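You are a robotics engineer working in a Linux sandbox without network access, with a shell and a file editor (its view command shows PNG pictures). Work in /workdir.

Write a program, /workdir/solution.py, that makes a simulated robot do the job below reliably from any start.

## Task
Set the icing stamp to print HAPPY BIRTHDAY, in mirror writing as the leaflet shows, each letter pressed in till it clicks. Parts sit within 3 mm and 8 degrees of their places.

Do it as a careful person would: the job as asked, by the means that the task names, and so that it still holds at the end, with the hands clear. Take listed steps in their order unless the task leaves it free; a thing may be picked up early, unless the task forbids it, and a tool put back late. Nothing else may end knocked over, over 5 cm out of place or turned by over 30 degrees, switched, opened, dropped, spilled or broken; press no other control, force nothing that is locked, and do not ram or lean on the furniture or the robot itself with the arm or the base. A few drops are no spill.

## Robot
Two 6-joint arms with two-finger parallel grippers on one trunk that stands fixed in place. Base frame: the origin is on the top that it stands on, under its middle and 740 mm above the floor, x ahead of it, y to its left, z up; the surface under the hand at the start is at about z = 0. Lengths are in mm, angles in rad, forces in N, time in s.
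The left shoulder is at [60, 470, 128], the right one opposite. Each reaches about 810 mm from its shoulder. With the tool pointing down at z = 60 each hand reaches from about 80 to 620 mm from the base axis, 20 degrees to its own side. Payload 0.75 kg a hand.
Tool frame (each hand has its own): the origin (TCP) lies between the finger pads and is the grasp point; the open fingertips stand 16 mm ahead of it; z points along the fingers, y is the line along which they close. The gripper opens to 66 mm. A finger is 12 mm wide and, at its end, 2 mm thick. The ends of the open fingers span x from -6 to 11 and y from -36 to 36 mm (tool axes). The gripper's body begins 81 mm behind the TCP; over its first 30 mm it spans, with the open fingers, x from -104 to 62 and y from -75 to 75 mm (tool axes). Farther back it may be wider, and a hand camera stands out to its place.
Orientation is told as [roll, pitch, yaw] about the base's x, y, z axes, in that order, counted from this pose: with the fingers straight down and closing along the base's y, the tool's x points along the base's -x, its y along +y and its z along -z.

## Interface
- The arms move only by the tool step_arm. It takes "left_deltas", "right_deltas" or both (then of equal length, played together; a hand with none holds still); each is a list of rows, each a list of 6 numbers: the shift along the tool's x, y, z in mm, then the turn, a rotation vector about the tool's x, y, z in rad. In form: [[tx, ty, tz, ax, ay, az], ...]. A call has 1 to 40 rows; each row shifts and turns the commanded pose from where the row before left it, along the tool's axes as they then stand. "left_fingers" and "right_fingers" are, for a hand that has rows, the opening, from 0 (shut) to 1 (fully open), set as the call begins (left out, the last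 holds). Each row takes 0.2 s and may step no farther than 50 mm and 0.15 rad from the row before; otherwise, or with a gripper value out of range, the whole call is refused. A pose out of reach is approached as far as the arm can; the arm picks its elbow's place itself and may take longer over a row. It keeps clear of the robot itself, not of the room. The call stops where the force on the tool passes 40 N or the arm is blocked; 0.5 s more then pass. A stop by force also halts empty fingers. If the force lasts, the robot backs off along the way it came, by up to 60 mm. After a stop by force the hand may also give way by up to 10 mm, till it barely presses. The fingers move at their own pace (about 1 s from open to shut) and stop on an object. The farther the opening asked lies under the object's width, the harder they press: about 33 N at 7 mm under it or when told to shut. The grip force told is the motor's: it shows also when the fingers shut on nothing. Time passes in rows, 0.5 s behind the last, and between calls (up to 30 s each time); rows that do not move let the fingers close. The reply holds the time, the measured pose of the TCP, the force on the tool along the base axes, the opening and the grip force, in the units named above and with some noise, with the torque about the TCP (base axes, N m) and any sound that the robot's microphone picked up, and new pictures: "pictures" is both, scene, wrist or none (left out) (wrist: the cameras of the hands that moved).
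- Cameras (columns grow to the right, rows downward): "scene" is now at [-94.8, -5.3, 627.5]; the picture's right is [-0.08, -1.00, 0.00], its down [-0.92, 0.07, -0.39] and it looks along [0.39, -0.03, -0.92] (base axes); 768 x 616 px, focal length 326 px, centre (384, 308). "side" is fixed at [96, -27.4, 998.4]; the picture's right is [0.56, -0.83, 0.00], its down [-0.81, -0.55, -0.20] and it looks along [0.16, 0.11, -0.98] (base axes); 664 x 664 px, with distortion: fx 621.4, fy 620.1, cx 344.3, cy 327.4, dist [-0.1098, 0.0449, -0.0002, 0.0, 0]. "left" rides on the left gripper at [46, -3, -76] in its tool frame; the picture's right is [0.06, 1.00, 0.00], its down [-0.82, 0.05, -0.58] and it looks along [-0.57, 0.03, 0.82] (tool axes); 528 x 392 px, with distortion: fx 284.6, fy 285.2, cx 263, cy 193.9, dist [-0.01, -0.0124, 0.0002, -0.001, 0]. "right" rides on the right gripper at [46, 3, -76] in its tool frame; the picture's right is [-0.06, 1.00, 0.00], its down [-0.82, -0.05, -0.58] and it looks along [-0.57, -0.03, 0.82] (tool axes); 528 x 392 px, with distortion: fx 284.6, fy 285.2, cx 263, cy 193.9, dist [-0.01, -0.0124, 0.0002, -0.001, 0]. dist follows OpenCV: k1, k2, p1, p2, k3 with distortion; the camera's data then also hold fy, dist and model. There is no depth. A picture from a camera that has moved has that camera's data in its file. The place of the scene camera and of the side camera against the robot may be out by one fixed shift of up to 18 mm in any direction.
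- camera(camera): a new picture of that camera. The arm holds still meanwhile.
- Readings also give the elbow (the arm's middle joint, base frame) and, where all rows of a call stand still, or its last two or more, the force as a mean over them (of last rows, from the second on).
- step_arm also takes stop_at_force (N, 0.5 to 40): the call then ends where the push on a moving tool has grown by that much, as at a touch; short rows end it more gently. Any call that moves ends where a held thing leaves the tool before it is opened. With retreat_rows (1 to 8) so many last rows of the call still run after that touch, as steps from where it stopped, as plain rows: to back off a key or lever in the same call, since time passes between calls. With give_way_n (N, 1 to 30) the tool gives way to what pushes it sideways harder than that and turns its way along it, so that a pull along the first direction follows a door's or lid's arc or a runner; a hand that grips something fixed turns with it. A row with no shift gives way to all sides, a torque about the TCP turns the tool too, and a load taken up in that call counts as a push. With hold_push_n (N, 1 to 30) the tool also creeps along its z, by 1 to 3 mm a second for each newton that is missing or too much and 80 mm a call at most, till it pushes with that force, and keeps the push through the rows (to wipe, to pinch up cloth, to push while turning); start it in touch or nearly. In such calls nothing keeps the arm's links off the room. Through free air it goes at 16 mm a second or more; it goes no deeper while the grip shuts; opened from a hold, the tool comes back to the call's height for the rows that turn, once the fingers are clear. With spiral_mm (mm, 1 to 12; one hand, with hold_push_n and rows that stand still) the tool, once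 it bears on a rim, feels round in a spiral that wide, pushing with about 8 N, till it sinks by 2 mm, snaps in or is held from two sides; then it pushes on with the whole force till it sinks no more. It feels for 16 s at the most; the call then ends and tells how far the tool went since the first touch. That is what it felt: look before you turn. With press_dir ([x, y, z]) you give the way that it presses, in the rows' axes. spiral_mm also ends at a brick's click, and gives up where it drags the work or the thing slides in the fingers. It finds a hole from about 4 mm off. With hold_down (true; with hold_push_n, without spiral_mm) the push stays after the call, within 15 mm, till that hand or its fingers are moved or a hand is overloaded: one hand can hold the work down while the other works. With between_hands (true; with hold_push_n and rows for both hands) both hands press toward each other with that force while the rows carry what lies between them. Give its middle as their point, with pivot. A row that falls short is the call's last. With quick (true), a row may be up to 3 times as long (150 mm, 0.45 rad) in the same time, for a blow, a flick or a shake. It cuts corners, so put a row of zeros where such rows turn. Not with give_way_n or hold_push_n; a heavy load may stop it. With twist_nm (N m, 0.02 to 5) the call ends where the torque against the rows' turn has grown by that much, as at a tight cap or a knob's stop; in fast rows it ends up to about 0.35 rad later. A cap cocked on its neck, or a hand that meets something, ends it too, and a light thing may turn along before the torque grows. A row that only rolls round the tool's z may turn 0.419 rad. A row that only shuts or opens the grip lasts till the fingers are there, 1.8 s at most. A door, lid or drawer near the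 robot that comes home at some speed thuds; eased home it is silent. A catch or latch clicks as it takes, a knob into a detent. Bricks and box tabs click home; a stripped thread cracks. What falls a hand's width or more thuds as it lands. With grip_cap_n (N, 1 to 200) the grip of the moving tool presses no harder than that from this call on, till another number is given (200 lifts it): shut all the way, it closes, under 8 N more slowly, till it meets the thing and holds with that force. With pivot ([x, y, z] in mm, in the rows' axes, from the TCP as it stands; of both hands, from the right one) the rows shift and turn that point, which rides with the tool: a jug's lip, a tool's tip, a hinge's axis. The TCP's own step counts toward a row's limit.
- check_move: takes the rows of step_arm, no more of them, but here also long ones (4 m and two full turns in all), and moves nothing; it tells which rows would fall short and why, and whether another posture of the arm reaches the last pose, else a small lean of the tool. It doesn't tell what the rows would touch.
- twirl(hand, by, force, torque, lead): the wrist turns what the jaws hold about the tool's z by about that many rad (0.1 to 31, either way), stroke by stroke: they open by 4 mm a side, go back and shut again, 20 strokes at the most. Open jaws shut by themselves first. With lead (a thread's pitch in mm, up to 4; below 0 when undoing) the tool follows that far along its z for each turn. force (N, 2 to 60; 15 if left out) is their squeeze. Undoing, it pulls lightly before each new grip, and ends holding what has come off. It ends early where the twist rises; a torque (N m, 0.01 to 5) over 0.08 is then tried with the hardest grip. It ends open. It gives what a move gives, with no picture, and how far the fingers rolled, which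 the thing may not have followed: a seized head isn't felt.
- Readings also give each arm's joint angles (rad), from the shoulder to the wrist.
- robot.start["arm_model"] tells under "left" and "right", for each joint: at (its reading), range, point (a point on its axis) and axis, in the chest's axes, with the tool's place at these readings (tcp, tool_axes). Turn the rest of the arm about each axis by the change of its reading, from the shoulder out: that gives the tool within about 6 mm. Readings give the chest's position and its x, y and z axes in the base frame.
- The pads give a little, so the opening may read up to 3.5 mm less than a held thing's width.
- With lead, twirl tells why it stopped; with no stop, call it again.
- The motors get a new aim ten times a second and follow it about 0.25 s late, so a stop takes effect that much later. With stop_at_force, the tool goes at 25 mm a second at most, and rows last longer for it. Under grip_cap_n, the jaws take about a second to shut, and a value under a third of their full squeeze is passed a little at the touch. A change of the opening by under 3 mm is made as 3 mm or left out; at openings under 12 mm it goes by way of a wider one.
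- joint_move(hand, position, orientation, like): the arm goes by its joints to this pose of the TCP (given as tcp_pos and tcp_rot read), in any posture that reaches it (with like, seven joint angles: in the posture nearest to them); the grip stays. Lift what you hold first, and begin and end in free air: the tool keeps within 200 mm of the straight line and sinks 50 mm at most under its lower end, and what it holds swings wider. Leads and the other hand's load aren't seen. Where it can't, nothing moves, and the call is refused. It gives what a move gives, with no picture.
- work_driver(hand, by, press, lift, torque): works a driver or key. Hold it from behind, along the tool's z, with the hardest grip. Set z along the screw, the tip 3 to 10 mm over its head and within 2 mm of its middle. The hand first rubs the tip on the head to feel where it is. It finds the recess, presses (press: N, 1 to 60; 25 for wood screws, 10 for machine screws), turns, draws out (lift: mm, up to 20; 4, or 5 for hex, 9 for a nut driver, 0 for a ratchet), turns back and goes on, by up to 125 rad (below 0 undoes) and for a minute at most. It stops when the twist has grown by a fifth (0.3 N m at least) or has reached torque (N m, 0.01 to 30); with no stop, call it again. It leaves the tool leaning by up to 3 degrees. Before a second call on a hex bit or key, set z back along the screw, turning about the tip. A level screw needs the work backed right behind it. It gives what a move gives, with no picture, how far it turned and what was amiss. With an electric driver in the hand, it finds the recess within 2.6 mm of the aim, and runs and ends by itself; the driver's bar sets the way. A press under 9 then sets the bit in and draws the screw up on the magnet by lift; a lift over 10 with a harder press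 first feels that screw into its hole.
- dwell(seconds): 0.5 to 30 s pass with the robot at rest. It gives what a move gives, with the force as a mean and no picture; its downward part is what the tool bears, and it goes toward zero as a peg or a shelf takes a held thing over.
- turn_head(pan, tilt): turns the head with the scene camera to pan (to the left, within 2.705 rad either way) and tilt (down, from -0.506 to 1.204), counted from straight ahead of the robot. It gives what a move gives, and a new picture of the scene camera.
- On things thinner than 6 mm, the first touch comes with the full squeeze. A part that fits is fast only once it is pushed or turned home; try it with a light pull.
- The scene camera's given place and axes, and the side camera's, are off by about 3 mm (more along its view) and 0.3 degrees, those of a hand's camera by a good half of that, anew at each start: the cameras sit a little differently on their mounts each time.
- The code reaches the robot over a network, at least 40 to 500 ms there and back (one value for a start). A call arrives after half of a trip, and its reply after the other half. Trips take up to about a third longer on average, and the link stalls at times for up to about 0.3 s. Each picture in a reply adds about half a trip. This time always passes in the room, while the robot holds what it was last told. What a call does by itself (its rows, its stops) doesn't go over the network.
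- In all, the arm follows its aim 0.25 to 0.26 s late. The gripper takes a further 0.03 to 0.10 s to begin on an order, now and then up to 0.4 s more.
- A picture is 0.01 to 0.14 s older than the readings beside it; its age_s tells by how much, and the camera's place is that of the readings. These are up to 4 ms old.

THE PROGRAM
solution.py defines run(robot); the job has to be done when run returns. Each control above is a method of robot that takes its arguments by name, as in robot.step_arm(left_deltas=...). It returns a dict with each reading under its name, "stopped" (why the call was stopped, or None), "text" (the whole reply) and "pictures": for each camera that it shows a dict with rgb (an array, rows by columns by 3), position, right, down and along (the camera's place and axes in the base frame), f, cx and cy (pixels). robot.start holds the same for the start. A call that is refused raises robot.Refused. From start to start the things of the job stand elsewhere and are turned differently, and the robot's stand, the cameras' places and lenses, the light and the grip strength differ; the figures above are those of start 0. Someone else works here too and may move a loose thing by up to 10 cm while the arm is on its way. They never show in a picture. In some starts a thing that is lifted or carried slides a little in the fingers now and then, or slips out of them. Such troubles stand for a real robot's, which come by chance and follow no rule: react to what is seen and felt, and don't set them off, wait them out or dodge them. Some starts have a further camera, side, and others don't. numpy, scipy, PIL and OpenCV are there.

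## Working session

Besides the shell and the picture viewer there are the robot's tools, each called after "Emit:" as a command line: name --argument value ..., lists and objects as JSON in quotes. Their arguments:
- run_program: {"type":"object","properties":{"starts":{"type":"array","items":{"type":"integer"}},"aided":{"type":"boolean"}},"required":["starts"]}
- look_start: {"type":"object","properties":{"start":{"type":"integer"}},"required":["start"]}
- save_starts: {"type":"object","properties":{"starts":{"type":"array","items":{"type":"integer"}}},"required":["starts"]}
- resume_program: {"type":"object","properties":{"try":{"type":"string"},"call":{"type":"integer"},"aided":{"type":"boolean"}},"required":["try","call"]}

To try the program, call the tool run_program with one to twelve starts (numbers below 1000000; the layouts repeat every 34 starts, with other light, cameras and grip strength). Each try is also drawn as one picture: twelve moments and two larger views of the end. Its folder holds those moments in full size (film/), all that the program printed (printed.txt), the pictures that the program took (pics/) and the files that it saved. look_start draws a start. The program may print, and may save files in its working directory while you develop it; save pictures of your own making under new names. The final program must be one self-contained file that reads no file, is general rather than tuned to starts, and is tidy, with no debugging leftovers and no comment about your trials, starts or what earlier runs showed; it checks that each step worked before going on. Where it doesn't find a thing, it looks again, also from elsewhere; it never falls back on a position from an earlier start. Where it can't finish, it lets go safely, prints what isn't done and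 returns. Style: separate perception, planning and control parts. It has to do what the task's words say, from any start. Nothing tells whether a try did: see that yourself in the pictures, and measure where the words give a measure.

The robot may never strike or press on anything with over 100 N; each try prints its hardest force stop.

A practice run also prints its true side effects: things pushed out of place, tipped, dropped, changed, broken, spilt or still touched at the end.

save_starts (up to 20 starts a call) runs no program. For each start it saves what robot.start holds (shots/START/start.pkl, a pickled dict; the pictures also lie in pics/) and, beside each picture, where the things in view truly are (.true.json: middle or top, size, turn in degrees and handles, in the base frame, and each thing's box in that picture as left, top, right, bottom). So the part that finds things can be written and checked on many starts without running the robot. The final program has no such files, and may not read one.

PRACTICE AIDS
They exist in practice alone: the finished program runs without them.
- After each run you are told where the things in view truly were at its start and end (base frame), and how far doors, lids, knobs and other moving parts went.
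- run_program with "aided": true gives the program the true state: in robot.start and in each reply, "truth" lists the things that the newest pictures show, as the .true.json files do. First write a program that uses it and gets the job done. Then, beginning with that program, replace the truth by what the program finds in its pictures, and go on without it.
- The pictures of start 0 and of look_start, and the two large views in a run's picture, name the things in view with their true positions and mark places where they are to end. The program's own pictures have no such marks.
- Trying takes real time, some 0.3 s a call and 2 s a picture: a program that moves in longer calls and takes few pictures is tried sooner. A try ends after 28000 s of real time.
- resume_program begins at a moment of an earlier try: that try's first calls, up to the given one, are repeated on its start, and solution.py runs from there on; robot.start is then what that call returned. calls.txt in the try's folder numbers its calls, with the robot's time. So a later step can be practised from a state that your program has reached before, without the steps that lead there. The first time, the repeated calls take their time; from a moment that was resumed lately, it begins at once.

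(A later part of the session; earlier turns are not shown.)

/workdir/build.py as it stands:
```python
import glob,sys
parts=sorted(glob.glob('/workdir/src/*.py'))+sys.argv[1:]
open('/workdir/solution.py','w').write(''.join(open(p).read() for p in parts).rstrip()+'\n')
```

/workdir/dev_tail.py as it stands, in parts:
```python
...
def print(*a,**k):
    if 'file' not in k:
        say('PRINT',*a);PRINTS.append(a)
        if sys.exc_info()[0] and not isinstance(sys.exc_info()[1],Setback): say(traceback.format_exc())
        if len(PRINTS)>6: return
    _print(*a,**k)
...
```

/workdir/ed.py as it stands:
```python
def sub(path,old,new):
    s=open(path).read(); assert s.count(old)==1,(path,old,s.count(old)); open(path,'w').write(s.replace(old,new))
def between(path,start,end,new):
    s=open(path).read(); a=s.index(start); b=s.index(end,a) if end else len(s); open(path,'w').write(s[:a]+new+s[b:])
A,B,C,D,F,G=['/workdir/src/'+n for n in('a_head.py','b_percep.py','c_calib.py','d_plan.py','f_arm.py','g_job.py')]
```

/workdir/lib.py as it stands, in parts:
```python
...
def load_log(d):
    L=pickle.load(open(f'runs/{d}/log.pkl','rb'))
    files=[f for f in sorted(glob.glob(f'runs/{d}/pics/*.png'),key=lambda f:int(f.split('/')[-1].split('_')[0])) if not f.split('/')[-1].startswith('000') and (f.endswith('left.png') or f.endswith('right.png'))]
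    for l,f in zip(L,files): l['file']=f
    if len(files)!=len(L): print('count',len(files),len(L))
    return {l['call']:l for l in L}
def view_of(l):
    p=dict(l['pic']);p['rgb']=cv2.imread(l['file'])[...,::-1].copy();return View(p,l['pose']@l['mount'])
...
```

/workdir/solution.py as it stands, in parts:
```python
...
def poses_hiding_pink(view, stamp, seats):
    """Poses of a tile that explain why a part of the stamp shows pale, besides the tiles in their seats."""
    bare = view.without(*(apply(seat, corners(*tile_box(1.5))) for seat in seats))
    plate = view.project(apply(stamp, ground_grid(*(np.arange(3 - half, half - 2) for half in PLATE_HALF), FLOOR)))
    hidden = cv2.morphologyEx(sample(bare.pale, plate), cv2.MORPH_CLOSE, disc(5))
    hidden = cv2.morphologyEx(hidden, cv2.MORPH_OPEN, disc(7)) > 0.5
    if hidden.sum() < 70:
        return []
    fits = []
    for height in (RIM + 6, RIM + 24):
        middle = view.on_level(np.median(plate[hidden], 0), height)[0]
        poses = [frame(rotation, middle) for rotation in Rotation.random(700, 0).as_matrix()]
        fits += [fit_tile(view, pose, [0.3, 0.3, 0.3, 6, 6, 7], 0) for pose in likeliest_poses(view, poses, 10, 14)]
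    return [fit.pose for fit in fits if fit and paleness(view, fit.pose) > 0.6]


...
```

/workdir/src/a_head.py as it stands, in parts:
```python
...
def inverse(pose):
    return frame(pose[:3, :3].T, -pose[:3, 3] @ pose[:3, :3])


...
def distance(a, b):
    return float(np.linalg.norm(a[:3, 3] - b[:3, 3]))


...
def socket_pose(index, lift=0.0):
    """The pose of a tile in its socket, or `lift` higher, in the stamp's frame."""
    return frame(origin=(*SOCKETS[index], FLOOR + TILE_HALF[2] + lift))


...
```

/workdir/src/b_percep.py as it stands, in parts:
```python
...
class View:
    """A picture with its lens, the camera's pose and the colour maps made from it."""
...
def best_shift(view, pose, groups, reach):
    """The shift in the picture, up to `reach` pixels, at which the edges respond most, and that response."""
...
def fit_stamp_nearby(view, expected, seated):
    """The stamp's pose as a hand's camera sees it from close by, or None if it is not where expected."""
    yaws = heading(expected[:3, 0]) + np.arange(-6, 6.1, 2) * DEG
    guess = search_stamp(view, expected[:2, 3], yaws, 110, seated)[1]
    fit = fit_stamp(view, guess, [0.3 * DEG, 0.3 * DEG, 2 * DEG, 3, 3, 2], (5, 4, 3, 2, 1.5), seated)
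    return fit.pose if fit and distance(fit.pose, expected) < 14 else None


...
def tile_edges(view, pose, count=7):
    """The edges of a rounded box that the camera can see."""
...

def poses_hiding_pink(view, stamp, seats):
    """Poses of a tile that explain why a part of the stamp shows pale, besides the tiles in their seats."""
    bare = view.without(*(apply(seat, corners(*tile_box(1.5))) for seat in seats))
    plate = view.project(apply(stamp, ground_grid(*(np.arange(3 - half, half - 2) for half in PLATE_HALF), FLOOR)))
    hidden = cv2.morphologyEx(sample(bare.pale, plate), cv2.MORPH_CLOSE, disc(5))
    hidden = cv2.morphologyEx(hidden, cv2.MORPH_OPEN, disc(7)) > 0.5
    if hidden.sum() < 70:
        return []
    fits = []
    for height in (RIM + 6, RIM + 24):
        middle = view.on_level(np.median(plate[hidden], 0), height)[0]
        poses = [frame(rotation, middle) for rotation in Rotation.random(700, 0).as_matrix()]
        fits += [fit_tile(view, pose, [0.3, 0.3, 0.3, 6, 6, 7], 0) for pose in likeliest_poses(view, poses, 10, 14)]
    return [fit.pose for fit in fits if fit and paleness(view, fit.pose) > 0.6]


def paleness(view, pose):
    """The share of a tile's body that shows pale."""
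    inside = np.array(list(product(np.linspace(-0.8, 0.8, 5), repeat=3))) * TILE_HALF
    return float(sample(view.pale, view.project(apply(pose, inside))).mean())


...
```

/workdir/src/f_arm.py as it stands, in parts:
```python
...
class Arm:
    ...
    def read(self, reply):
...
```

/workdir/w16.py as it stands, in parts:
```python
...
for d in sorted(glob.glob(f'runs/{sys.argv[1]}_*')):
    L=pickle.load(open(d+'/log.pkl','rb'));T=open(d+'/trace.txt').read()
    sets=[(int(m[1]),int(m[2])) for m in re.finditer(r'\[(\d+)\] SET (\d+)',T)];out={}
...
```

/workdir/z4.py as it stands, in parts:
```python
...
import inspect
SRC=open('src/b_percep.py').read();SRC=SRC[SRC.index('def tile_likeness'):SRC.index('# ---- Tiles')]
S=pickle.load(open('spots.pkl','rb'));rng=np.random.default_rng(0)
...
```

View /workdir/v/a.png

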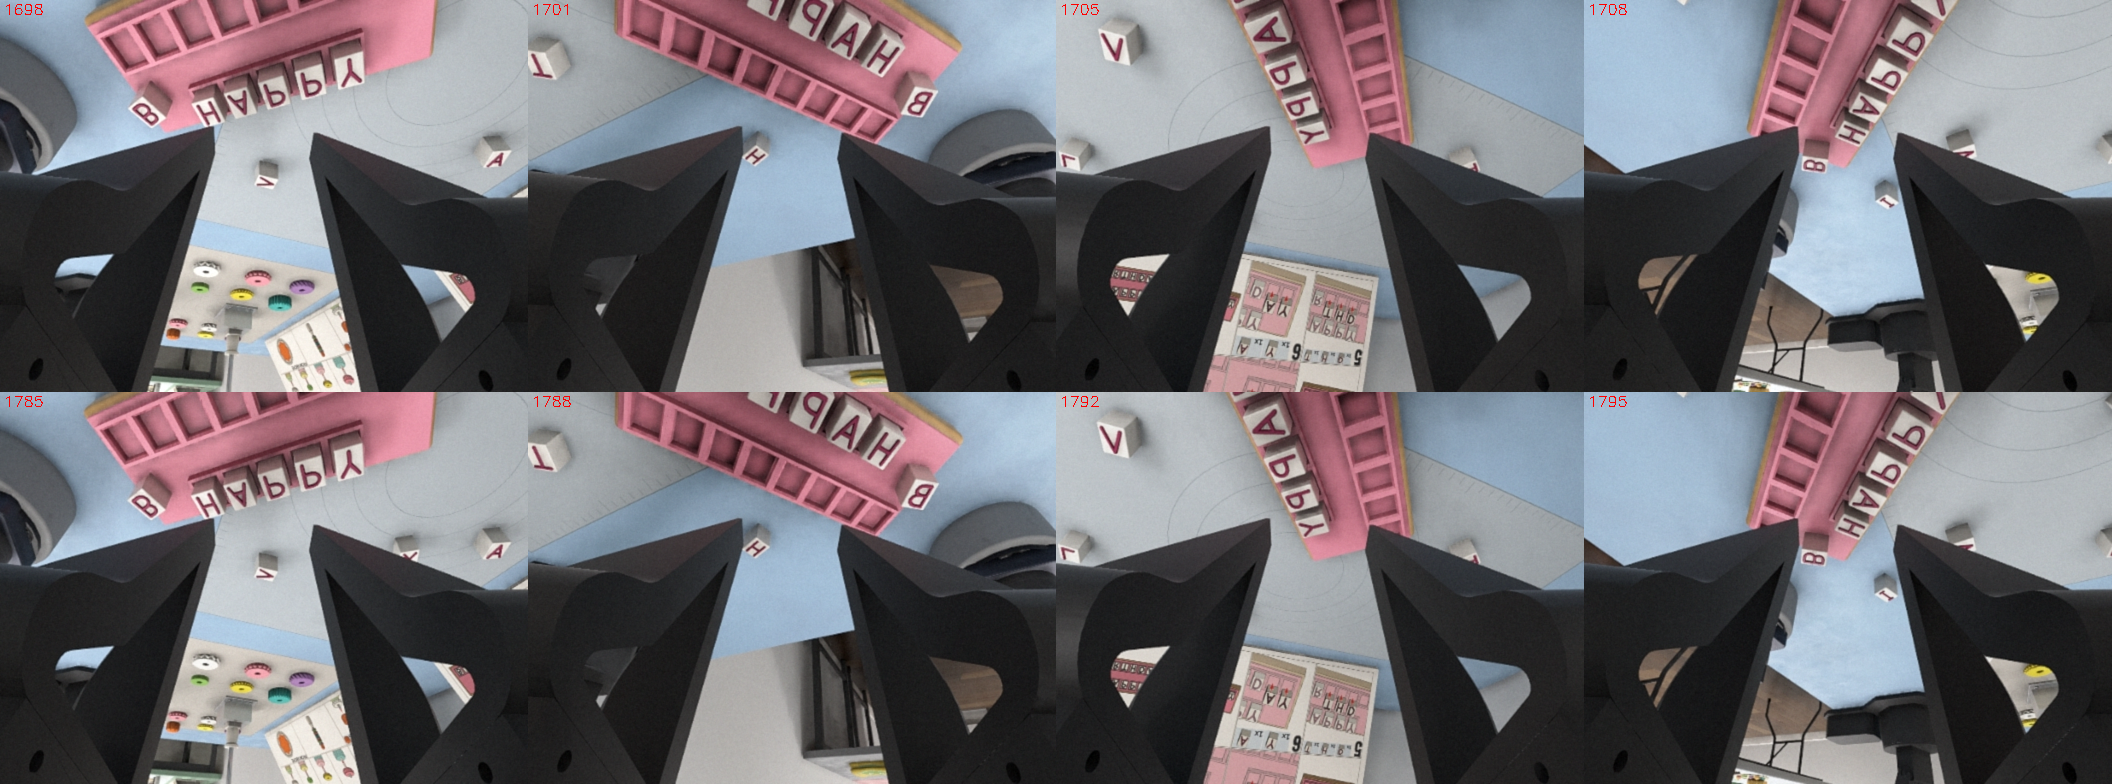

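```bash
cd /workdir && export OMP_NUM_THREADS=1 && cat > w17.py <<'EOF'
exec(open('lib.py').read())
from multiprocessing import Pool
import os
np.set_printoptions(precision=1)
def cases():
    for d in sorted(glob.glob('runs/0*')):
        if not os.path.exists(d+'/log.pkl') or 'fallen' not in open(d+'/trace.txt').read(): continue
        L=list(load_log(d[5:]).values())
        for i,l in enumerate(L):
            if any(f[0]=='fallen' for f in l['fits']):
                grp=[m for m in L[max(i-3,0):i+1] if l['call']-m['call']<16 and m['where']==l['where']]
                yield d[5:],grp
def one(case):
    d,grp=case;stamp,seated=grp[-1]['stamp'],grp[-1]['seated'];views=[]
    for l in grp:
        v=view_of(l);s=fit_stamp_nearby(v,stamp,seated)
        if s is not None: views.append(View(v.picture,stamp@inverse(s)@v.pose))
    tr=[t['centre'] for l in grp for t in (l.get('truth') or []) if 'tile' in t['name'] and t['centre'][2]>20 and all(np.linalg.norm(np.array(t['centre'])-(stamp@socket_pose(i))[:3,3])>8 for i in seated)]
    seats=[stamp@socket_pose(i) for i in seated];cand=[]
    for v in views:
        for p in poses_hiding_pink(v,stamp,seats):
            if all(distance(p,s)>15 for s in seats):
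                cand.append((sum(best_shift(w,p,[tile_edges(w,p)],1)[1]*paleness(w,p) for w in views),paleness(v,p),p[:3,3]))
    cand.sort(key=lambda c:-c[0]);old=[c for c in cand if c[1]>0.6]
    f=lambda c:f'{c[0][0]:.2f} {c[0][1]:.2f} {c[0][2]}' if c else None
    return f'{d} {grp[-1]["call"]} n={len(views)} truth {tr[:1]} new {f(cand)} old {"same" if old and old[0] is cand[0] else f(old)}'
src=open('src/b_percep.py').read();a=src.index('def poses_hiding_pink');b=src.index('def paleness')
exec(src[a:b].replace('> 0.6]','> 0.3]'))
C=[c for c in cases()];print(len(C))
with Pool(2) as p:
    for r in p.imap(one,C[-60:]): print(r,flush=True)
EOF
time timeout 560 python w17.py
```

```text
Traceback (most recent call last):
  File "/workdir/w17.py", line 29, in <module>
    C=[c for c in cases()];print(len(C))
                  ~~~~~^^
  File "/workdir/w17.py", line 7, in cases
    if not os.path.exists(d+'/log.pkl') or 'fallen' not in open(d+'/trace.txt').read(): continue
                                                           ~~~~^^^^^^^^^^^^^^^^
FileNotFoundError: [Errno 2] No such file or directory: 'runs/004_start0/trace.txt'

real	0m0.425s
user	0m0.376s
sys	0m0.034s
```

```bash
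cd /workdir && export OMP_NUM_THREADS=1 && sed -i "s#os.path.exists(d+'/log.pkl')#os.path.exists(d+'/trace.txt') or not os.path.exists(d+'/log.pkl')#" w17.py && time timeout 570 python w17.py
```

```text
301
023_start68 1229 n=4 truth [[290.0, 101.0, 42.0]] new 1.90 0.92 [286.1 106.1  43.6] old same
023_start68 1255 n=4 truth [[291.0, 99.0, 42.0]] new 2.75 0.90 [287.6 102.8  40.5] old same
023_start68 1283 n=4 truth [[293.0, 100.0, 42.0]] new 2.58 0.92 [288.9 102.1  43.3] old same
023_start68 1420 n=4 truth [[292.0, 100.0, 42.0]] new 2.73 0.89 [287.5 102.9  40.4] old same
023_start68 1450 n=4 truth [[291.0, 99.0, 41.0]] new 2.73 0.90 [286.2 102.8  40.7] old same
023_start68 1489 n=4 truth [[290.0, 94.0, 42.0]] new 2.66 0.87 [286.   97.2  41.2] old same
023_start68 1522 n=4 truth [[293.0, 93.0, 42.0]] new 2.68 0.85 [287.9  97.   41.7] old same
023_start68 1690 n=4 truth [[292.0, 94.0, 41.0]] new 2.51 0.88 [286.9  97.6  42.1] old same
023_start68 1843 n=4 truth [[298.0, 122.0, 44.0]] new 1.09 0.63 [292.7 119.8  57.4] old same
023_start68 1869 n=4 truth [[298.0, 122.0, 44.0]] new 1.91 0.68 [294.8 125.7  41.7] old same
028_start140 418 n=4 truth [[295.0, 103.0, 41.0]] new 2.16 0.95 [292.6 102.2  40.2] old same
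028_start140 523 n=4 truth [] new None old None
028_start140 934 n=4 truth [] new None old None
028_start140 972 n=4 truth [[340.0, 110.0, 39.0]] new 1.64 0.81 [338.2 109.4  37.1] old same
028_start140 1051 n=4 truth [[358.0, 115.0, 42.0]] new 1.55 0.87 [355.6 113.5  40.2] old same
028_start140 1079 n=4 truth [[359.0, 114.0, 42.0]] new 1.96 0.87 [356.8 114.6  40.9] old same
028_start140 1105 n=4 truth [[359.0, 114.0, 42.0]] new 1.97 0.88 [354.9 114.4  39.5] old same
028_start140 1188 n=4 truth [[359.0, 114.0, 42.0]] new 2.01 0.84 [356.1 114.   39.7] old same
028_start140 1210 n=4 truth [[359.0, 114.0, 42.0]] new 2.02 0.97 [355.9 114.5  40.3] old same
028_start140 1253 n=4 truth [[359.0, 114.0, 42.0]] new 2.13 1.00 [356.8 113.8  38.9] old same
028_start140 1279 n=4 truth [[358.0, 114.0, 42.0]] new 2.48 0.93 [356.2 115.6  41.6] old same
028_start140 1423 n=4 truth [[358.0, 114.0, 42.0]] new 2.47 0.92 [356.1 115.6  41.8] old same
028_start140 1451 n=4 truth [[359.0, 113.0, 42.0]] new 2.22 0.88 [355.8 114.6  42.7] old same
028_start140 1592 n=4 truth [[229.0, 133.0, 44.0]] new 1.07 0.75 [224.8 131.5  42.6] old same
028_start140 1674 n=4 truth [[258.0, 150.0, 41.0]] new 1.34 1.00 [257.8 148.7  43.7] old same
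028_start140 1790 n=4 truth [[283.0, 142.0, 44.0]] new 1.47 0.49 [280.9 140.1  40.2] old 1.35 0.87 [280.5 141.5  42.7]
028_start143 353 n=4 truth [] new None old None
028_start143 449 n=4 truth [[252.0, 95.0, 42.0]] new 2.50 0.95 [248.5  96.9  39.8] old same
028_start143 775 n=4 truth [] new None old None
028_start143 873 n=4 truth [] new None old None
028_start143 932 n=4 truth [[195.0, 153.0, 40.0]] new 1.19 0.82 [193.1 154.8  40.2] old same
028_start143 1038 n=4 truth [[192.0, 151.0, 38.0]] new 1.32 1.00 [191.4 153.8  37.8] old same
028_start143 1229 n=4 truth [[225.0, 149.0, 44.0]] new 1.42 0.70 [223.6 151.9  42.9] old same
028_start153 469 n=4 truth [[165.0, 96.0, 43.0]] new 2.27 0.88 [161.9  96.5  41.5] old same
028_start153 500 n=4 truth [[165.0, 96.0, 43.0]] new 2.62 0.99 [162.2  97.6  44.2] old same
028_start153 534 n=4 truth [[166.0, 96.0, 43.0]] new 2.64 0.94 [161.9  98.1  44.2] old same
028_start153 743 n=4 truth [[166.0, 96.0, 43.0]] new 2.57 1.00 [162.7  97.3  44.2] old same
028_start153 830 n=4 truth [[189.0, 105.0, 40.0]] new 1.64 0.70 [186.2 108.8  41.4] old same
028_start153 856 n=4 truth [[189.0, 105.0, 40.0]] new 2.06 0.86 [186.3 107.9  40.8] old same
028_start153 884 n=4 truth [[189.0, 105.0, 40.0]] new 2.12 0.86 [186.4 107.8  40.9] old same
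028_start153 931 n=4 truth [[190.0, 104.0, 40.0]] new 2.09 0.86 [186.3 107.8  40.7] old same
028_start153 958 n=4 truth [[190.0, 104.0, 40.0]] new 1.75 0.68 [186.8 108.4  36.2] old same
028_start153 1085 n=4 truth [[224.0, 136.0, 41.0]] new 1.45 1.00 [220.  139.5  41.8] old same
028_start153 1113 n=3 truth [[224.0, 136.0, 41.0]] new 2.17 1.00 [220.1 139.6  40.8] old same
028_start153 1141 n=3 truth [[224.0, 137.0, 41.0]] new 2.14 1.00 [219.8 140.2  40.7] old same
028_start153 1419 n=4 truth [] new None old None
028_start153 1643 n=4 truth [] new None old None
028_start153 1708 n=4 truth [[117.0, 60.0, 37.0]] new 0.79 0.46 [114.9  62.7  38.3] old None
028_start153 1795 n=4 truth [[117.0, 60.0, 37.0]] new 0.87 0.48 [113.9  62.5  37.3] old None
028_start153 1937 n=4 truth [[117.0, 60.0, 37.0]] new 1.93 0.91 [137.8  99.4  38.5] old same
028_start153 2065 n=4 truth [[117.0, 61.0, 37.0]] new 0.92 0.54 [114.4  64.   37.4] old None
028_start219 403 n=3 truth [[217.0, 289.0, 44.0]] new 1.02 0.70 [216.9 292.2  51.8] old same
028_start219 480 n=3 truth [[171.0, 309.0, 41.0]] new 2.00 1.00 [173.2 310.2  42.2] old same
028_start219 580 n=4 truth [[166.0, 322.0, 41.0]] new 2.43 1.00 [169.  323.3  42.3] old same
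028_start219 827 n=4 truth [[140.0, 315.0, 43.0]] new 2.02 0.84 [141.8 319.2  41.6] old same
028_start219 853 n=4 truth [[140.0, 315.0, 43.0]] new 2.57 0.87 [141.6 317.2  43.9] old same
028_start219 1114 n=4 truth [] new None old None
028_start219 1207 n=4 truth [[224.0, 244.0, 41.0]] new 0.79 0.86 [225.8 247.8  44.4] old same
028_start219 1233 n=4 truth [[224.0, 244.0, 41.0]] new 2.72 0.91 [226.  245.8  40.9] old same
028_start219 1332 n=4 truth [[189.0, 278.0, 40.0]] new 1.75 0.60 [191.2 280.2  40.2] old same
real	3m30.287s
user	6m52.377s
sys	0m1.754s
```

```bash
cd /workdir && python - <<'EOF'
from ed import *
sub(B,'paleness(view, fit.pose) > 0.6]','paleness(view, fit.pose) > 0.35]')
EOF
python build.py && cp -r src src_v7 && grep -n "truth\|open(\|pickle\|TRACE" solution.py; wc -l solution.py; md5sum solution.py; python -c "print([(s,s%34) for s in range(1020,1032)])"
```

```text
2056 solution.py
033ce8781417fe31ded5ab79271560df  solution.py
[(1020, 0), (1021, 1), (1022, 2), (1023, 3), (1024, 4), (1025, 5), (1026, 6), (1027, 7), (1028, 8), (1029, 9), (1030, 10), (1031, 11)]
```

Emit:
run_program --starts '[1020,1021,1022,1023,1024,1025,1026,1027,1028,1029,1030,1031]'

```text
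start 1020: the program ran to its end; ended at 1410 s after 867 calls; force stops 0; side effects: none; picture: runs/029_start1020/film.png
truly, at the start (base frame, mm): icing stamp middle [315.0, 150.0, 17.0], turned -90.0 degrees; h-letter tile middle [422.0, 138.0, 8.0], turned -113.0 degrees; a-letter tile middle [238.0, 196.0, 8.0], turned -21.0 degrees; p-letter tile middle [227.0, 133.0, 8.0], turned -55.0 degrees; p-letter tile middle [140.0, 167.0, 8.0], turned 77.0 degrees; y-letter tile middle [401.0, -169.0, 8.0], turned -96.0 degrees; b-letter tile middle [235.0, -96.0, 8.0], turned -127.0 degrees; i-letter tile middle [107.0, -17.0, 8.0], turned 27.0 degrees; r-letter tile middle [277.0, 312.0, 8.0], turned 118.0 degrees; t-letter tile middle [151.0, 88.0, 8.0], turned -27.0 degrees; h-letter tile middle [301.0, -135.0, 8.0], turned -53.0 degrees; d-letter tile middle [410.0, 313.0, 8.0], turned -9.0 degrees; a-letter tile middle [447.0, 240.0, 8.0], turned 75.0 degrees; y-letter tile middle [441.0, -31.0, 8.0], turned 18.0 degrees; roller handle middle [335.0, -460.0, 103.0], turned -90.0 degrees; leaflet middle [589.0, -460.0, 133.0], turned -90.0 degrees
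truly, at the end (base frame, mm): icing stamp middle [314.0, 152.0, 17.0], turned -91.0 degrees; h-letter tile middle [337.0, 106.0, 37.0], turned -90.0 degrees; a-letter tile middle [337.0, 129.0, 37.0], turned -91.0 degrees; p-letter tile middle [338.0, 152.0, 37.0], turned -91.0 degrees; p-letter tile middle [338.0, 175.0, 37.0], turned -91.0 degrees; y-letter tile middle [290.0, 233.0, 37.0], turned -91.0 degrees; b-letter tile middle [289.0, 72.0, 37.0], turned -91.0 degrees; i-letter tile middle [289.0, 95.0, 37.0], turned -91.0 degrees; r-letter tile middle [289.0, 118.0, 37.0], turned -91.0 degrees; t-letter tile middle [290.0, 141.0, 37.0], turned -90.0 degrees; h-letter tile middle [290.0, 164.0, 37.0], turned -90.0 degrees; d-letter tile middle [290.0, 187.0, 37.0], turned -90.0 degrees; a-letter tile middle [290.0, 210.0, 37.0], turned -91.0 degrees; y-letter tile middle [338.0, 198.0, 37.0], turned -91.0 degrees; roller handle middle [335.0, -460.0, 103.0], turned -90.0 degrees; e-letter tile middle [288.0, 354.0, 11.0], turned 85.0 degrees
Done: every letter of HAPPY BIRTHDAY has clicked into its socket.

start 1021: the program ran to its end; ended at 1327 s after 945 calls; force stops 0; side effects: none; picture: runs/029_start1021/film.png
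truly, at the start (base frame, mm): icing stamp middle [263.0, 199.0, 17.0], turned -104.0 degrees; h-letter tile middle [113.0, 169.0, 8.0], turned 28.0 degrees; a-letter tile middle [380.0, 26.0, 8.0], turned 50.0 degrees; p-letter tile middle [83.0, 84.0, 8.0], turned -10.0 degrees; p-letter tile middle [373.0, 144.0, 8.0], turned -30.0 degrees; y-letter tile middle [214.0, -161.0, 8.0], turned 153.0 degrees; b-letter tile middle [141.0, -86.0, 8.0], turned 19.0 degrees; i-letter tile middle [72.0, -1.0, 8.0], turned 106.0 degrees; r-letter tile middle [16.0, 253.0, 8.0], turned 95.0 degrees; t-letter tile middle [163.0, 224.0, 8.0], turned 168.0 degrees; h-letter tile middle [55.0, 163.0, 8.0], turned 22.0 degrees; d-letter tile middle [236.0, 58.0, 8.0], turned -9.0 degrees; a-letter tile middle [139.0, 322.0, 8.0], turned 18.0 degrees; y-letter tile middle [372.0, -68.0, 8.0], turned -93.0 degrees; leaflet middle [539.0, -460.0, 133.0], turned -90.0 degrees; roller handle middle [285.0, -460.0, 103.0], turned -90.0 degrees
truly, at the end (base frame, mm): icing stamp middle [263.0, 201.0, 17.0], turned -104.0 degrees; h-letter tile middle [276.0, 150.0, 37.0], turned -103.0 degrees; a-letter tile middle [253.0, 262.0, 37.0], turned -104.0 degrees; p-letter tile middle [292.0, 218.0, 37.0], turned -104.0 degrees; p-letter tile middle [287.0, 195.0, 37.0], turned -104.0 degrees; y-letter tile middle [259.0, 285.0, 37.0], turned -104.0 degrees; b-letter tile middle [221.0, 128.0, 37.0], turned -103.0 degrees; i-letter tile middle [226.0, 151.0, 37.0], turned -103.0 degrees; r-letter tile middle [232.0, 173.0, 37.0], turned -104.0 degrees; t-letter tile middle [237.0, 195.0, 37.0], turned -104.0 degrees; h-letter tile middle [243.0, 218.0, 37.0], turned -104.0 degrees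; d-letter tile middle [248.0, 240.0, 37.0], turned -103.0 degrees; a-letter tile middle [281.0, 173.0, 37.0], turned -104.0 degrees; y-letter tile middle [297.0, 240.0, 37.0], turned -102.0 degrees; roller handle middle [285.0, -460.0, 103.0], turned -90.0 degrees; e-letter tile middle [238.0, 354.0, 11.0], turned 85.0 degrees
Done: every letter of HAPPY BIRTHDAY has clicked into its socket.

start 1022: the program ran to its end; ended at 1507 s after 868 calls; force stops 0; side effects: none; picture: runs/029_start1022/film.png
truly, at the start (base frame, mm): icing stamp middle [326.0, 183.0, 17.0], turned -102.0 degrees; h-letter tile middle [168.0, 162.0, 8.0], turned -11.0 degrees; a-letter tile middle [134.0, 101.0, 8.0], turned 92.0 degrees; p-letter tile middle [378.0, 26.0, 8.0], turned -26.0 degrees; p-letter tile middle [411.0, 326.0, 8.0], turned -77.0 degrees; y-letter tile middle [256.0, -109.0, 8.0], turned 32.0 degrees; b-letter tile middle [395.0, -119.0, 8.0], turned 93.0 degrees; i-letter tile middle [185.0, -65.0, 8.0], turned 173.0 degrees; r-letter tile middle [227.0, 162.0, 8.0], turned -162.0 degrees; t-letter tile middle [534.0, 404.0, 8.0], turned 80.0 degrees; h-letter tile middle [453.0, 59.0, 8.0], turned -62.0 degrees; d-letter tile middle [447.0, 146.0, 8.0], turned -131.0 degrees; a-letter tile middle [203.0, 61.0, 8.0], turned 88.0 degrees; y-letter tile middle [287.0, -34.0, 8.0], turned -90.0 degrees; v-letter tile middle [227.0, 0.0, 11.0], turned 93.0 degrees; l-letter tile middle [354.0, -54.0, 11.0], turned -97.0 degrees
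truly, at the end (base frame, mm): icing stamp middle [325.0, 186.0, 17.0], turned -102.0 degrees; h-letter tile middle [339.0, 136.0, 37.0], turned -102.0 degrees; a-letter tile middle [314.0, 247.0, 37.0], turned -102.0 degrees; p-letter tile middle [348.0, 181.0, 37.0], turned -102.0 degrees; p-letter tile middle [353.0, 203.0, 37.0], turned -102.0 degrees; y-letter tile middle [318.0, 270.0, 37.0], turned -102.0 degrees; b-letter tile middle [285.0, 112.0, 37.0], turned -101.0 degrees; i-letter tile middle [289.0, 135.0, 37.0], turned -102.0 degrees; r-letter tile middle [294.0, 157.0, 37.0], turned -102.0 degrees; t-letter tile middle [299.0, 180.0, 37.0], turned -102.0 degrees; h-letter tile middle [304.0, 202.0, 37.0], turned -102.0 degrees; d-letter tile middle [309.0, 225.0, 37.0], turned -102.0 degrees; a-letter tile middle [344.0, 158.0, 37.0], turned -102.0 degrees; y-letter tile middle [358.0, 226.0, 37.0], turned -103.0 degrees; roller handle middle [335.0, -460.0, 103.0], turned -90.0 degrees; e-letter tile middle [288.0, 354.0, 11.0], turned 85.0 degrees
Done: every letter of HAPPY BIRTHDAY has clicked into its socket.

start 1023: the program ran to its end; ended at 1442 s after 929 calls; force stops 0; side effects: none; picture: runs/029_start1023/film.png
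truly, at the start (base frame, mm): icing stamp middle [138.0, 209.0, 17.0], turned 28.0 degrees; h-letter tile middle [268.0, 330.0, 8.0], turned 113.0 degrees; a-letter tile middle [285.0, 271.0, 8.0], turned -174.0 degrees; p-letter tile middle [445.0, -27.0, 8.0], turned -8.0 degrees; p-letter tile middle [347.0, 39.0, 8.0], turned 54.0 degrees; y-letter tile middle [133.0, 64.0, 8.0], turned -82.0 degrees; b-letter tile middle [342.0, 163.0, 8.0], turned 20.0 degrees; i-letter tile middle [324.0, 110.0, 8.0], turned 8.0 degrees; r-letter tile middle [238.0, 39.0, 8.0], turned -65.0 degrees; t-letter tile middle [390.0, 210.0, 8.0], turned 100.0 degrees; h-letter tile middle [273.0, -60.0, 8.0], turned -151.0 degrees; d-letter tile middle [247.0, 501.0, 8.0], turned -120.0 degrees; a-letter tile middle [336.0, 307.0, 8.0], turned -153.0 degrees; y-letter tile middle [101.0, -20.0, 8.0], turned -21.0 degrees; leaflet middle [539.0, -410.0, 133.0], turned -90.0 degrees; roller handle middle [285.0, -410.0, 103.0], turned -90.0 degrees
truly, at the end (base frame, mm): icing stamp middle [138.0, 210.0, 17.0], turned 28.0 degrees; h-letter tile middle [167.0, 253.0, 37.0], turned 29.0 degrees; a-letter tile middle [147.0, 242.0, 37.0], turned 28.0 degrees; p-letter tile middle [106.0, 220.0, 37.0], turned 29.0 degrees; p-letter tile middle [126.0, 231.0, 37.0], turned 28.0 degrees; y-letter tile middle [86.0, 209.0, 37.0], turned 28.0 degrees; b-letter tile middle [220.0, 227.0, 37.0], turned 28.0 degrees; i-letter tile middle [200.0, 216.0, 37.0], turned 29.0 degrees; r-letter tile middle [180.0, 205.0, 37.0], turned 28.0 degrees; t-letter tile middle [159.0, 194.0, 37.0], turned 28.0 degrees; h-letter tile middle [139.0, 183.0, 37.0], turned 29.0 degrees; d-letter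 tile middle [119.0, 172.0, 37.0], turned 28.0 degrees; a-letter tile middle [98.0, 161.0, 37.0], turned 29.0 degrees; y-letter tile middle [78.0, 151.0, 37.0], turned 28.0 degrees; roller handle middle [285.0, -410.0, 103.0], turned -90.0 degrees; e-letter tile middle [238.0, 404.0, 11.0], turned 85.0 degrees
Setback: no tile is to be made out at [ 6. 82.].
Done: every letter of HAPPY BIRTHDAY has clicked into its socket.

start 1024: the program ran to its end; ended at 1442 s after 958 calls; force stops 0; side effects: none; picture: runs/029_start1024/film.png
truly, at the start (base frame, mm): icing stamp middle [314.0, 130.0, 17.0], turned -172.0 degrees; h-letter tile middle [248.0, 305.0, 8.0], turned -67.0 degrees; a-letter tile middle [382.0, 384.0, 8.0], turned -147.0 degrees; p-letter tile middle [316.0, -54.0, 8.0], turned -96.0 degrees; p-letter tile middle [328.0, 304.0, 8.0], turned 155.0 degrees; y-letter tile middle [411.0, -36.0, 8.0], turned -84.0 degrees; b-letter tile middle [454.0, 184.0, 8.0], turned -71.0 degrees; i-letter tile middle [186.0, -66.0, 8.0], turned 99.0 degrees; r-letter tile middle [420.0, 287.0, 8.0], turned 66.0 degrees; t-letter tile middle [194.0, 258.0, 8.0], turned -46.0 degrees; h-letter tile middle [297.0, -101.0, 8.0], turned -78.0 degrees; d-letter tile middle [162.0, 63.0, 8.0], turned 41.0 degrees; a-letter tile middle [455.0, 119.0, 8.0], turned 38.0 degrees; y-letter tile middle [88.0, 48.0, 8.0], turned -102.0 degrees; v-letter tile middle [227.0, 0.0, 11.0], turned 93.0 degrees; l-letter tile middle [354.0, -54.0, 11.0], turned -97.0 degrees
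truly, at the end (base frame, mm): icing stamp middle [314.0, 132.0, 17.0], turned -172.0 degrees; h-letter tile middle [272.0, 101.0, 37.0], turned -171.0 degrees; a-letter tile middle [367.0, 163.0, 37.0], turned -172.0 degrees; p-letter tile middle [317.0, 108.0, 37.0], turned -172.0 degrees; p-letter tile middle [340.0, 111.0, 37.0], turned -171.0 degrees; y-letter tile middle [363.0, 114.0, 37.0], turned -172.0 degrees; b-letter tile middle [231.0, 144.0, 37.0], turned -172.0 degrees; i-letter tile middle [254.0, 147.0, 37.0], turned -172.0 degrees; r-letter tile middle [276.0, 150.0, 37.0], turned -172.0 degrees; t-letter tile middle [299.0, 154.0, 37.0], turned -172.0 degrees; h-letter tile middle [322.0, 157.0, 37.0], turned -172.0 degrees; d-letter tile middle [345.0, 160.0, 37.0], turned -172.0 degrees; a-letter tile middle [295.0, 104.0, 37.0], turned -172.0 degrees; y-letter tile middle [390.0, 167.0, 37.0], turned -171.0 degrees; roller handle middle [335.0, -460.0, 103.0], turned -90.0 degrees; e-letter tile middle [288.0, 354.0, 11.0], turned 85.0 degrees
Done: every letter of HAPPY BIRTHDAY has clicked into its socket.

start 1025: the program ran to its end; ended at 1464 s after 884 calls; force stops 0; side effects: none; picture: runs/029_start1025/film.png
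truly, at the start (base frame, mm): icing stamp middle [358.0, 165.0, 17.0], turned -97.0 degrees; h-letter tile middle [469.0, 189.0, 8.0], turned -92.0 degrees; a-letter tile middle [314.0, 410.0, 8.0], turned 176.0 degrees; p-letter tile middle [463.0, 114.0, 8.0], turned 12.0 degrees; p-letter tile middle [145.0, 114.0, 8.0], turned -54.0 degrees; y-letter tile middle [329.0, 300.0, 8.0], turned -147.0 degrees; b-letter tile middle [220.0, 69.0, 8.0], turned -114.0 degrees; i-letter tile middle [133.0, 0.0, 8.0], turned 106.0 degrees; r-letter tile middle [409.0, 357.0, 8.0], turned 170.0 degrees; t-letter tile middle [165.0, 333.0, 8.0], turned 104.0 degrees; h-letter tile middle [196.0, 139.0, 8.0], turned 68.0 degrees; d-letter tile middle [488.0, 430.0, 8.0], turned -49.0 degrees; a-letter tile middle [218.0, 253.0, 8.0], turned 119.0 degrees; y-letter tile middle [244.0, 165.0, 8.0], turned -107.0 degrees; roller handle middle [385.0, -460.0, 103.0], turned -90.0 degrees; zigzag ring middle [356.0, -588.0, 5.0], turned 90.0 degrees
truly, at the end (base frame, mm): icing stamp middle [303.0, 126.0, 17.0], turned -96.0 degrees; h-letter tile middle [281.0, 140.0, 37.0], turned -95.0 degrees; a-letter tile middle [285.0, 185.0, 37.0], turned -96.0 degrees; p-letter tile middle [327.0, 123.0, 37.0], turned -97.0 degrees; p-letter tile middle [330.0, 146.0, 37.0], turned -96.0 degrees; y-letter tile middle [288.0, 208.0, 37.0], turned -96.0 degrees; b-letter tile middle [271.0, 48.0, 37.0], turned -96.0 degrees; i-letter tile middle [273.0, 71.0, 37.0], turned -95.0 degrees; r-letter tile middle [276.0, 94.0, 37.0], turned -97.0 degrees; t-letter tile middle [278.0, 117.0, 37.0], turned -96.0 degrees; h-letter tile middle [322.0, 77.0, 37.0], turned -96.0 degrees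; d-letter tile middle [283.0, 162.0, 37.0], turned -95.0 degrees; a-letter tile middle [325.0, 100.0, 37.0], turned -96.0 degrees; y-letter tile middle [332.0, 169.0, 37.0], turned -96.0 degrees; roller handle middle [385.0, -460.0, 103.0], turned -90.0 degrees; e-letter tile middle [338.0, 354.0, 11.0], turned 85.0 degrees
Setback: the stamp is not where it was.
Done: every letter of HAPPY BIRTHDAY has clicked into its socket.

start 1026: the program ran to its end; ended at 1753 s after 993 calls; force stops 0; side effects: none; picture: runs/029_start1026/film.png
truly, at the start (base frame, mm): icing stamp middle [314.0, 160.0, 17.0], turned -101.0 degrees; h-letter tile middle [191.0, 385.0, 8.0], turned -56.0 degrees; a-letter tile middle [444.0, 308.0, 8.0], turned 55.0 degrees; p-letter tile middle [409.0, -101.0, 8.0], turned 1.0 degrees; p-letter tile middle [434.0, 184.0, 8.0], turned -25.0 degrees; y-letter tile middle [456.0, 39.0, 8.0], turned -27.0 degrees; b-letter tile middle [595.0, -128.0, 8.0], turned 70.0 degrees; i-letter tile middle [213.0, 91.0, 8.0], turned 118.0 degrees; r-letter tile middle [237.0, 367.0, 8.0], turned 99.0 degrees; t-letter tile middle [191.0, 183.0, 8.0], turned -159.0 degrees; h-letter tile middle [357.0, -45.0, 8.0], turned -107.0 degrees; d-letter tile middle [399.0, 363.0, 8.0], turned -134.0 degrees; a-letter tile middle [384.0, 437.0, 8.0], turned 178.0 degrees; y-letter tile middle [460.0, 112.0, 8.0], turned 170.0 degrees; l-letter tile middle [404.0, -54.0, 11.0], turned -97.0 degrees; v-letter tile middle [277.0, 0.0, 11.0], turned 93.0 degrees
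truly, at the end (base frame, mm): icing stamp middle [312.0, 238.0, 17.0], turned -103.0 degrees; h-letter tile middle [291.0, 254.0, 37.0], turned -103.0 degrees; a-letter tile middle [330.0, 210.0, 37.0], turned -103.0 degrees; p-letter tile middle [340.0, 255.0, 37.0], turned -102.0 degrees; p-letter tile middle [335.0, 232.0, 37.0], turned -103.0 degrees; y-letter tile middle [306.0, 321.0, 37.0], turned -103.0 degrees; b-letter tile middle [271.0, 164.0, 37.0], turned -102.0 degrees; i-letter tile middle [276.0, 187.0, 37.0], turned -102.0 degrees; r-letter tile middle [281.0, 209.0, 37.0], turned -103.0 degrees; t-letter tile middle [286.0, 232.0, 37.0], turned -103.0 degrees; h-letter tile middle [325.0, 188.0, 37.0], turned -102.0 degrees; d-letter tile middle [296.0, 277.0, 37.0], turned -102.0 degrees; a-letter tile middle [301.0, 299.0, 37.0], turned -102.0 degrees; y-letter tile middle [345.0, 277.0, 37.0], turned -103.0 degrees; roller handle middle [385.0, -460.0, 103.0], turned -90.0 degrees; e-letter tile middle [338.0, 354.0, 11.0], turned 85.0 degrees
Setback: the stamp is not where it was.
Done: every letter of HAPPY BIRTHDAY has clicked into its socket.

start 1027: the program ran to its end; ended at 1575 s after 1009 calls; force stops 0; side effects: none; picture: runs/029_start1027/film.png
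truly, at the start (base frame, mm): icing stamp middle [250.0, 120.0, 17.0], turned 176.0 degrees; h-letter tile middle [389.0, 162.0, 8.0], turned -4.0 degrees; a-letter tile middle [564.0, 387.0, 8.0], turned 94.0 degrees; p-letter tile middle [303.0, -126.0, 8.0], turned 111.0 degrees; p-letter tile middle [299.0, 246.0, 8.0], turned -112.0 degrees; y-letter tile middle [275.0, -75.0, 8.0], turned -43.0 degrees; b-letter tile middle [151.0, 28.0, 8.0], turned 99.0 degrees; i-letter tile middle [235.0, 242.0, 8.0], turned 63.0 degrees; r-letter tile middle [415.0, 271.0, 8.0], turned -97.0 degrees; t-letter tile middle [388.0, 343.0, 8.0], turned -104.0 degrees; h-letter tile middle [450.0, 82.0, 8.0], turned -163.0 degrees; d-letter tile middle [320.0, 434.0, 8.0], turned 75.0 degrees; a-letter tile middle [381.0, 31.0, 8.0], turned -130.0 degrees; y-letter tile middle [344.0, 202.0, 8.0], turned -157.0 degrees; v-letter tile middle [277.0, 0.0, 11.0], turned 93.0 degrees; l-letter tile middle [404.0, -54.0, 11.0], turned -97.0 degrees
truly, at the end (base frame, mm): icing stamp middle [249.0, 124.0, 17.0], turned 175.0 degrees; h-letter tile middle [201.0, 104.0, 37.0], turned 175.0 degrees; a-letter tile middle [308.0, 142.0, 37.0], turned 175.0 degrees; p-letter tile middle [269.0, 98.0, 37.0], turned 174.0 degrees; p-letter tile middle [247.0, 100.0, 37.0], turned 173.0 degrees; y-letter tile middle [292.0, 95.0, 37.0], turned 175.0 degrees; b-letter tile middle [171.0, 155.0, 37.0], turned 174.0 degrees; i-letter tile middle [194.0, 153.0, 37.0], turned 174.0 degrees; r-letter tile middle [217.0, 151.0, 37.0], turned 174.0 degrees; t-letter tile middle [240.0, 148.0, 37.0], turned 173.0 degrees; h-letter tile middle [262.0, 146.0, 37.0], turned 173.0 degrees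; d-letter tile middle [285.0, 144.0, 37.0], turned 174.0 degrees; a-letter tile middle [224.0, 102.0, 37.0], turned 174.0 degrees; y-letter tile middle [331.0, 140.0, 37.0], turned 175.0 degrees; roller handle middle [385.0, -460.0, 103.0], turned -90.0 degrees; e-letter tile middle [338.0, 354.0, 11.0], turned 85.0 degrees
Done: every letter of HAPPY BIRTHDAY has clicked into its socket.

start 1028: the program ran to its end; ended at 1547 s after 987 calls; force stops 0; side effects: none; picture: runs/029_start1028/film.png
truly, at the start (base frame, mm): icing stamp middle [250.0, 181.0, 17.0], turned -96.0 degrees; h-letter tile middle [370.0, 2.0, 8.0], turned -109.0 degrees; a-letter tile middle [380.0, 147.0, 8.0], turned 140.0 degrees; p-letter tile middle [216.0, -154.0, 8.0], turned -96.0 degrees; p-letter tile middle [364.0, 462.0, 8.0], turned 130.0 degrees; y-letter tile middle [294.0, 29.0, 8.0], turned -86.0 degrees; b-letter tile middle [241.0, -7.0, 8.0], turned -120.0 degrees; i-letter tile middle [132.0, -17.0, 8.0], turned -158.0 degrees; r-letter tile middle [67.0, 180.0, 8.0], turned -111.0 degrees; t-letter tile middle [244.0, 481.0, 8.0], turned -130.0 degrees; h-letter tile middle [163.0, 82.0, 8.0], turned 158.0 degrees; d-letter tile middle [76.0, 233.0, 8.0], turned 141.0 degrees; a-letter tile middle [163.0, 159.0, 8.0], turned -52.0 degrees; y-letter tile middle [235.0, 48.0, 8.0], turned -155.0 degrees; leaflet middle [539.0, -460.0, 133.0], turned -90.0 degrees; roller handle middle [285.0, -460.0, 103.0], turned -90.0 degrees
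truly, at the end (base frame, mm): icing stamp middle [311.0, 228.0, 17.0], turned -100.0 degrees; h-letter tile middle [289.0, 243.0, 37.0], turned -100.0 degrees; a-letter tile middle [331.0, 201.0, 37.0], turned -100.0 degrees; p-letter tile middle [338.0, 247.0, 37.0], turned -99.0 degrees; p-letter tile middle [335.0, 224.0, 37.0], turned -100.0 degrees; y-letter tile middle [342.0, 269.0, 37.0], turned -100.0 degrees; b-letter tile middle [274.0, 153.0, 37.0], turned -99.0 degrees; i-letter tile middle [278.0, 175.0, 37.0], turned -98.0 degrees; r-letter tile middle [281.0, 198.0, 37.0], turned -100.0 degrees; t-letter tile middle [285.0, 221.0, 37.0], turned -98.0 degrees; h-letter tile middle [327.0, 179.0, 37.0], turned -99.0 degrees; d-letter tile middle [293.0, 266.0, 37.0], turned -99.0 degrees; a-letter tile middle [297.0, 289.0, 37.0], turned -98.0 degrees; y-letter tile middle [301.0, 311.0, 37.0], turned -99.0 degrees; roller handle middle [285.0, -460.0, 103.0], turned -90.0 degrees; fluted ring middle [342.0, -334.0, 10.0], turned -122.0 degrees
Setback: the stamp has been moved.
Done: every letter of HAPPY BIRTHDAY has clicked into its socket.

start 1029: the program ran to its end; ended at 1371 s after 901 calls; force stops 0; side effects: none; picture: runs/029_start1029/film.png
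truly, at the start (base frame, mm): icing stamp middle [271.0, 186.0, 17.0], turned 132.0 degrees; h-letter tile middle [494.0, 112.0, 8.0], turned -139.0 degrees; a-letter tile middle [305.0, 348.0, 8.0], turned -3.0 degrees; p-letter tile middle [572.0, -102.0, 8.0], turned -96.0 degrees; p-letter tile middle [470.0, 248.0, 8.0], turned 144.0 degrees; y-letter tile middle [253.0, 4.0, 8.0], turned -37.0 degrees; b-letter tile middle [480.0, -21.0, 8.0], turned 169.0 degrees; i-letter tile middle [542.0, -44.0, 8.0], turned -125.0 degrees; r-letter tile middle [446.0, 161.0, 8.0], turned 43.0 degrees; t-letter tile middle [215.0, 483.0, 8.0], turned 58.0 degrees; h-letter tile middle [357.0, 11.0, 8.0], turned 176.0 degrees; d-letter tile middle [250.0, 437.0, 8.0], turned -165.0 degrees; a-letter tile middle [517.0, 474.0, 8.0], turned -120.0 degrees; y-letter tile middle [415.0, 226.0, 8.0], turned -146.0 degrees; roller handle middle [385.0, -410.0, 103.0], turned -90.0 degrees; zigzag ring middle [356.0, -538.0, 5.0], turned 90.0 degrees
truly, at the end (base frame, mm): icing stamp middle [271.0, 186.0, 17.0], turned 131.0 degrees; h-letter tile middle [297.0, 193.0, 37.0], turned 131.0 degrees; a-letter tile middle [238.0, 188.0, 37.0], turned 131.0 degrees; p-letter tile middle [268.0, 153.0, 37.0], turned 131.0 degrees; p-letter tile middle [253.0, 171.0, 37.0], turned 131.0 degrees; y-letter tile middle [342.0, 141.0, 37.0], turned 131.0 degrees; b-letter tile middle [236.0, 263.0, 37.0], turned 131.0 degrees; i-letter tile middle [251.0, 245.0, 37.0], turned 131.0 degrees; r-letter tile middle [266.0, 228.0, 37.0], turned 132.0 degrees; t-letter tile middle [282.0, 211.0, 37.0], turned 131.0 degrees; h-letter tile middle [223.0, 205.0, 37.0], turned 131.0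 degrees; d-letter tile middle [312.0, 176.0, 37.0], turned 131.0 degrees; a-letter tile middle [327.0, 159.0, 37.0], turned 132.0 degrees; y-letter tile middle [283.0, 136.0, 37.0], turned 131.0 degrees; roller handle middle [385.0, -410.0, 103.0], turned -90.0 degrees; e-letter tile middle [338.0, 404.0, 11.0], turned 85.0 degrees
Done: every letter of HAPPY BIRTHDAY has clicked into its socket.

start 1030: the program ran to its end; ended at 1399 s after 923 calls; force stops 0; side effects: none; picture: runs/029_start1030/film.png
truly, at the start (base frame, mm): icing stamp middle [255.0, 163.0, 17.0], turned -92.0 degrees; h-letter tile middle [336.0, 175.0, 8.0], turned 77.0 degrees; a-letter tile middle [173.0, 223.0, 8.0], turned -125.0 degrees; p-letter tile middle [332.0, 65.0, 8.0], turned -26.0 degrees; p-letter tile middle [354.0, 252.0, 8.0], turned -10.0 degrees; y-letter tile middle [121.0, -65.0, 8.0], turned -117.0 degrees; b-letter tile middle [252.0, 298.0, 8.0], turned -178.0 degrees; i-letter tile middle [282.0, -139.0, 8.0], turned 18.0 degrees; r-letter tile middle [60.0, 283.0, 8.0], turned -36.0 degrees; t-letter tile middle [355.0, 302.0, 8.0], turned -22.0 degrees; h-letter tile middle [73.0, 139.0, 8.0], turned 142.0 degrees; d-letter tile middle [134.0, 124.0, 8.0], turned -92.0 degrees; a-letter tile middle [144.0, 308.0, 8.0], turned 39.0 degrees; y-letter tile middle [89.0, 8.0, 8.0], turned -110.0 degrees; leaflet middle [539.0, -460.0, 133.0], turned -90.0 degrees; fluted ring middle [342.0, -334.0, 10.0], turned -122.0 degrees
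truly, at the end (base frame, mm): icing stamp middle [253.0, 167.0, 17.0], turned -92.0 degrees; h-letter tile middle [276.0, 120.0, 37.0], turned -93.0 degrees; a-letter tile middle [276.0, 143.0, 37.0], turned -92.0 degrees; p-letter tile middle [277.0, 166.0, 37.0], turned -92.0 degrees; p-letter tile middle [278.0, 189.0, 37.0], turned -93.0 degrees; y-letter tile middle [233.0, 248.0, 37.0], turned -92.0 degrees; b-letter tile middle [226.0, 87.0, 37.0], turned -92.0 degrees; i-letter tile middle [227.0, 110.0, 37.0], turned -92.0 degrees; r-letter tile middle [228.0, 133.0, 37.0], turned -92.0 degrees; t-letter tile middle [229.0, 156.0, 37.0], turned -92.0 degrees; h-letter tile middle [230.0, 179.0, 37.0], turned -92.0 degrees; d-letter tile middle [231.0, 202.0, 37.0], turned -92.0 degrees; a-letter tile middle [232.0, 225.0, 37.0], turned -93.0 degrees; y-letter tile middle [279.0, 212.0, 37.0], turned -92.0 degrees; roller handle middle [285.0, -460.0, 103.0], turned -90.0 degrees; e-letter tile middle [238.0, 354.0, 11.0], turned 85.0 degrees
Setback: no tile is to be made out at [331. 242.].
Done: every letter of HAPPY BIRTHDAY has clicked into its socket.

start 1031: the program ran to its end; ended at 1635 s after 909 calls; force stops 0; side effects: none; picture: runs/029_start1031/film.png
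truly, at the start (base frame, mm): icing stamp middle [312.0, 183.0, 17.0], turned -89.0 degrees; h-letter tile middle [408.0, 334.0, 8.0], turned -52.0 degrees; a-letter tile middle [162.0, 20.0, 8.0], turned 89.0 degrees; p-letter tile middle [160.0, -38.0, 8.0], turned -49.0 degrees; p-letter tile middle [177.0, 198.0, 8.0], turned 10.0 degrees; y-letter tile middle [102.0, -5.0, 8.0], turned 77.0 degrees; b-letter tile middle [300.0, -1.0, 8.0], turned -136.0 degrees; i-letter tile middle [454.0, 155.0, 8.0], turned 4.0 degrees; r-letter tile middle [131.0, 247.0, 8.0], turned 51.0 degrees; t-letter tile middle [454.0, 306.0, 8.0], turned 139.0 degrees; h-letter tile middle [391.0, 41.0, 8.0], turned 153.0 degrees; d-letter tile middle [418.0, 468.0, 8.0], turned 98.0 degrees; a-letter tile middle [219.0, 135.0, 8.0], turned -112.0 degrees; y-letter tile middle [398.0, 226.0, 8.0], turned -128.0 degrees; v-letter tile middle [227.0, 0.0, 11.0], turned 93.0 degrees; l-letter tile middle [354.0, -54.0, 11.0], turned -97.0 degrees
truly, at the end (base frame, mm): icing stamp middle [312.0, 183.0, 17.0], turned -90.0 degrees; h-letter tile middle [288.0, 194.0, 37.0], turned -89.0 degrees; a-letter tile middle [288.0, 240.0, 37.0], turned -90.0 degrees; p-letter tile middle [336.0, 206.0, 37.0], turned -90.0 degrees; p-letter tile middle [336.0, 183.0, 37.0], turned -89.0 degrees; y-letter tile middle [288.0, 263.0, 37.0], turned -90.0 degrees; b-letter tile middle [289.0, 102.0, 37.0], turned -90.0 degrees; i-letter tile middle [289.0, 125.0, 37.0], turned -90.0 degrees; r-letter tile middle [289.0, 148.0, 37.0], turned -90.0 degrees; t-letter tile middle [288.0, 171.0, 37.0], turned -89.0 degrees; h-letter tile middle [337.0, 137.0, 37.0], turned -89.0 degrees; d-letter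 tile middle [288.0, 217.0, 37.0], turned -89.0 degrees; a-letter tile middle [336.0, 160.0, 37.0], turned -89.0 degrees; y-letter tile middle [336.0, 229.0, 37.0], turned -89.0 degrees; roller handle middle [335.0, -460.0, 103.0], turned -90.0 degrees; e-letter tile middle [288.0, 354.0, 11.0], turned 85.0 degrees
Done: every letter of HAPPY BIRTHDAY has clicked into its socket.
```

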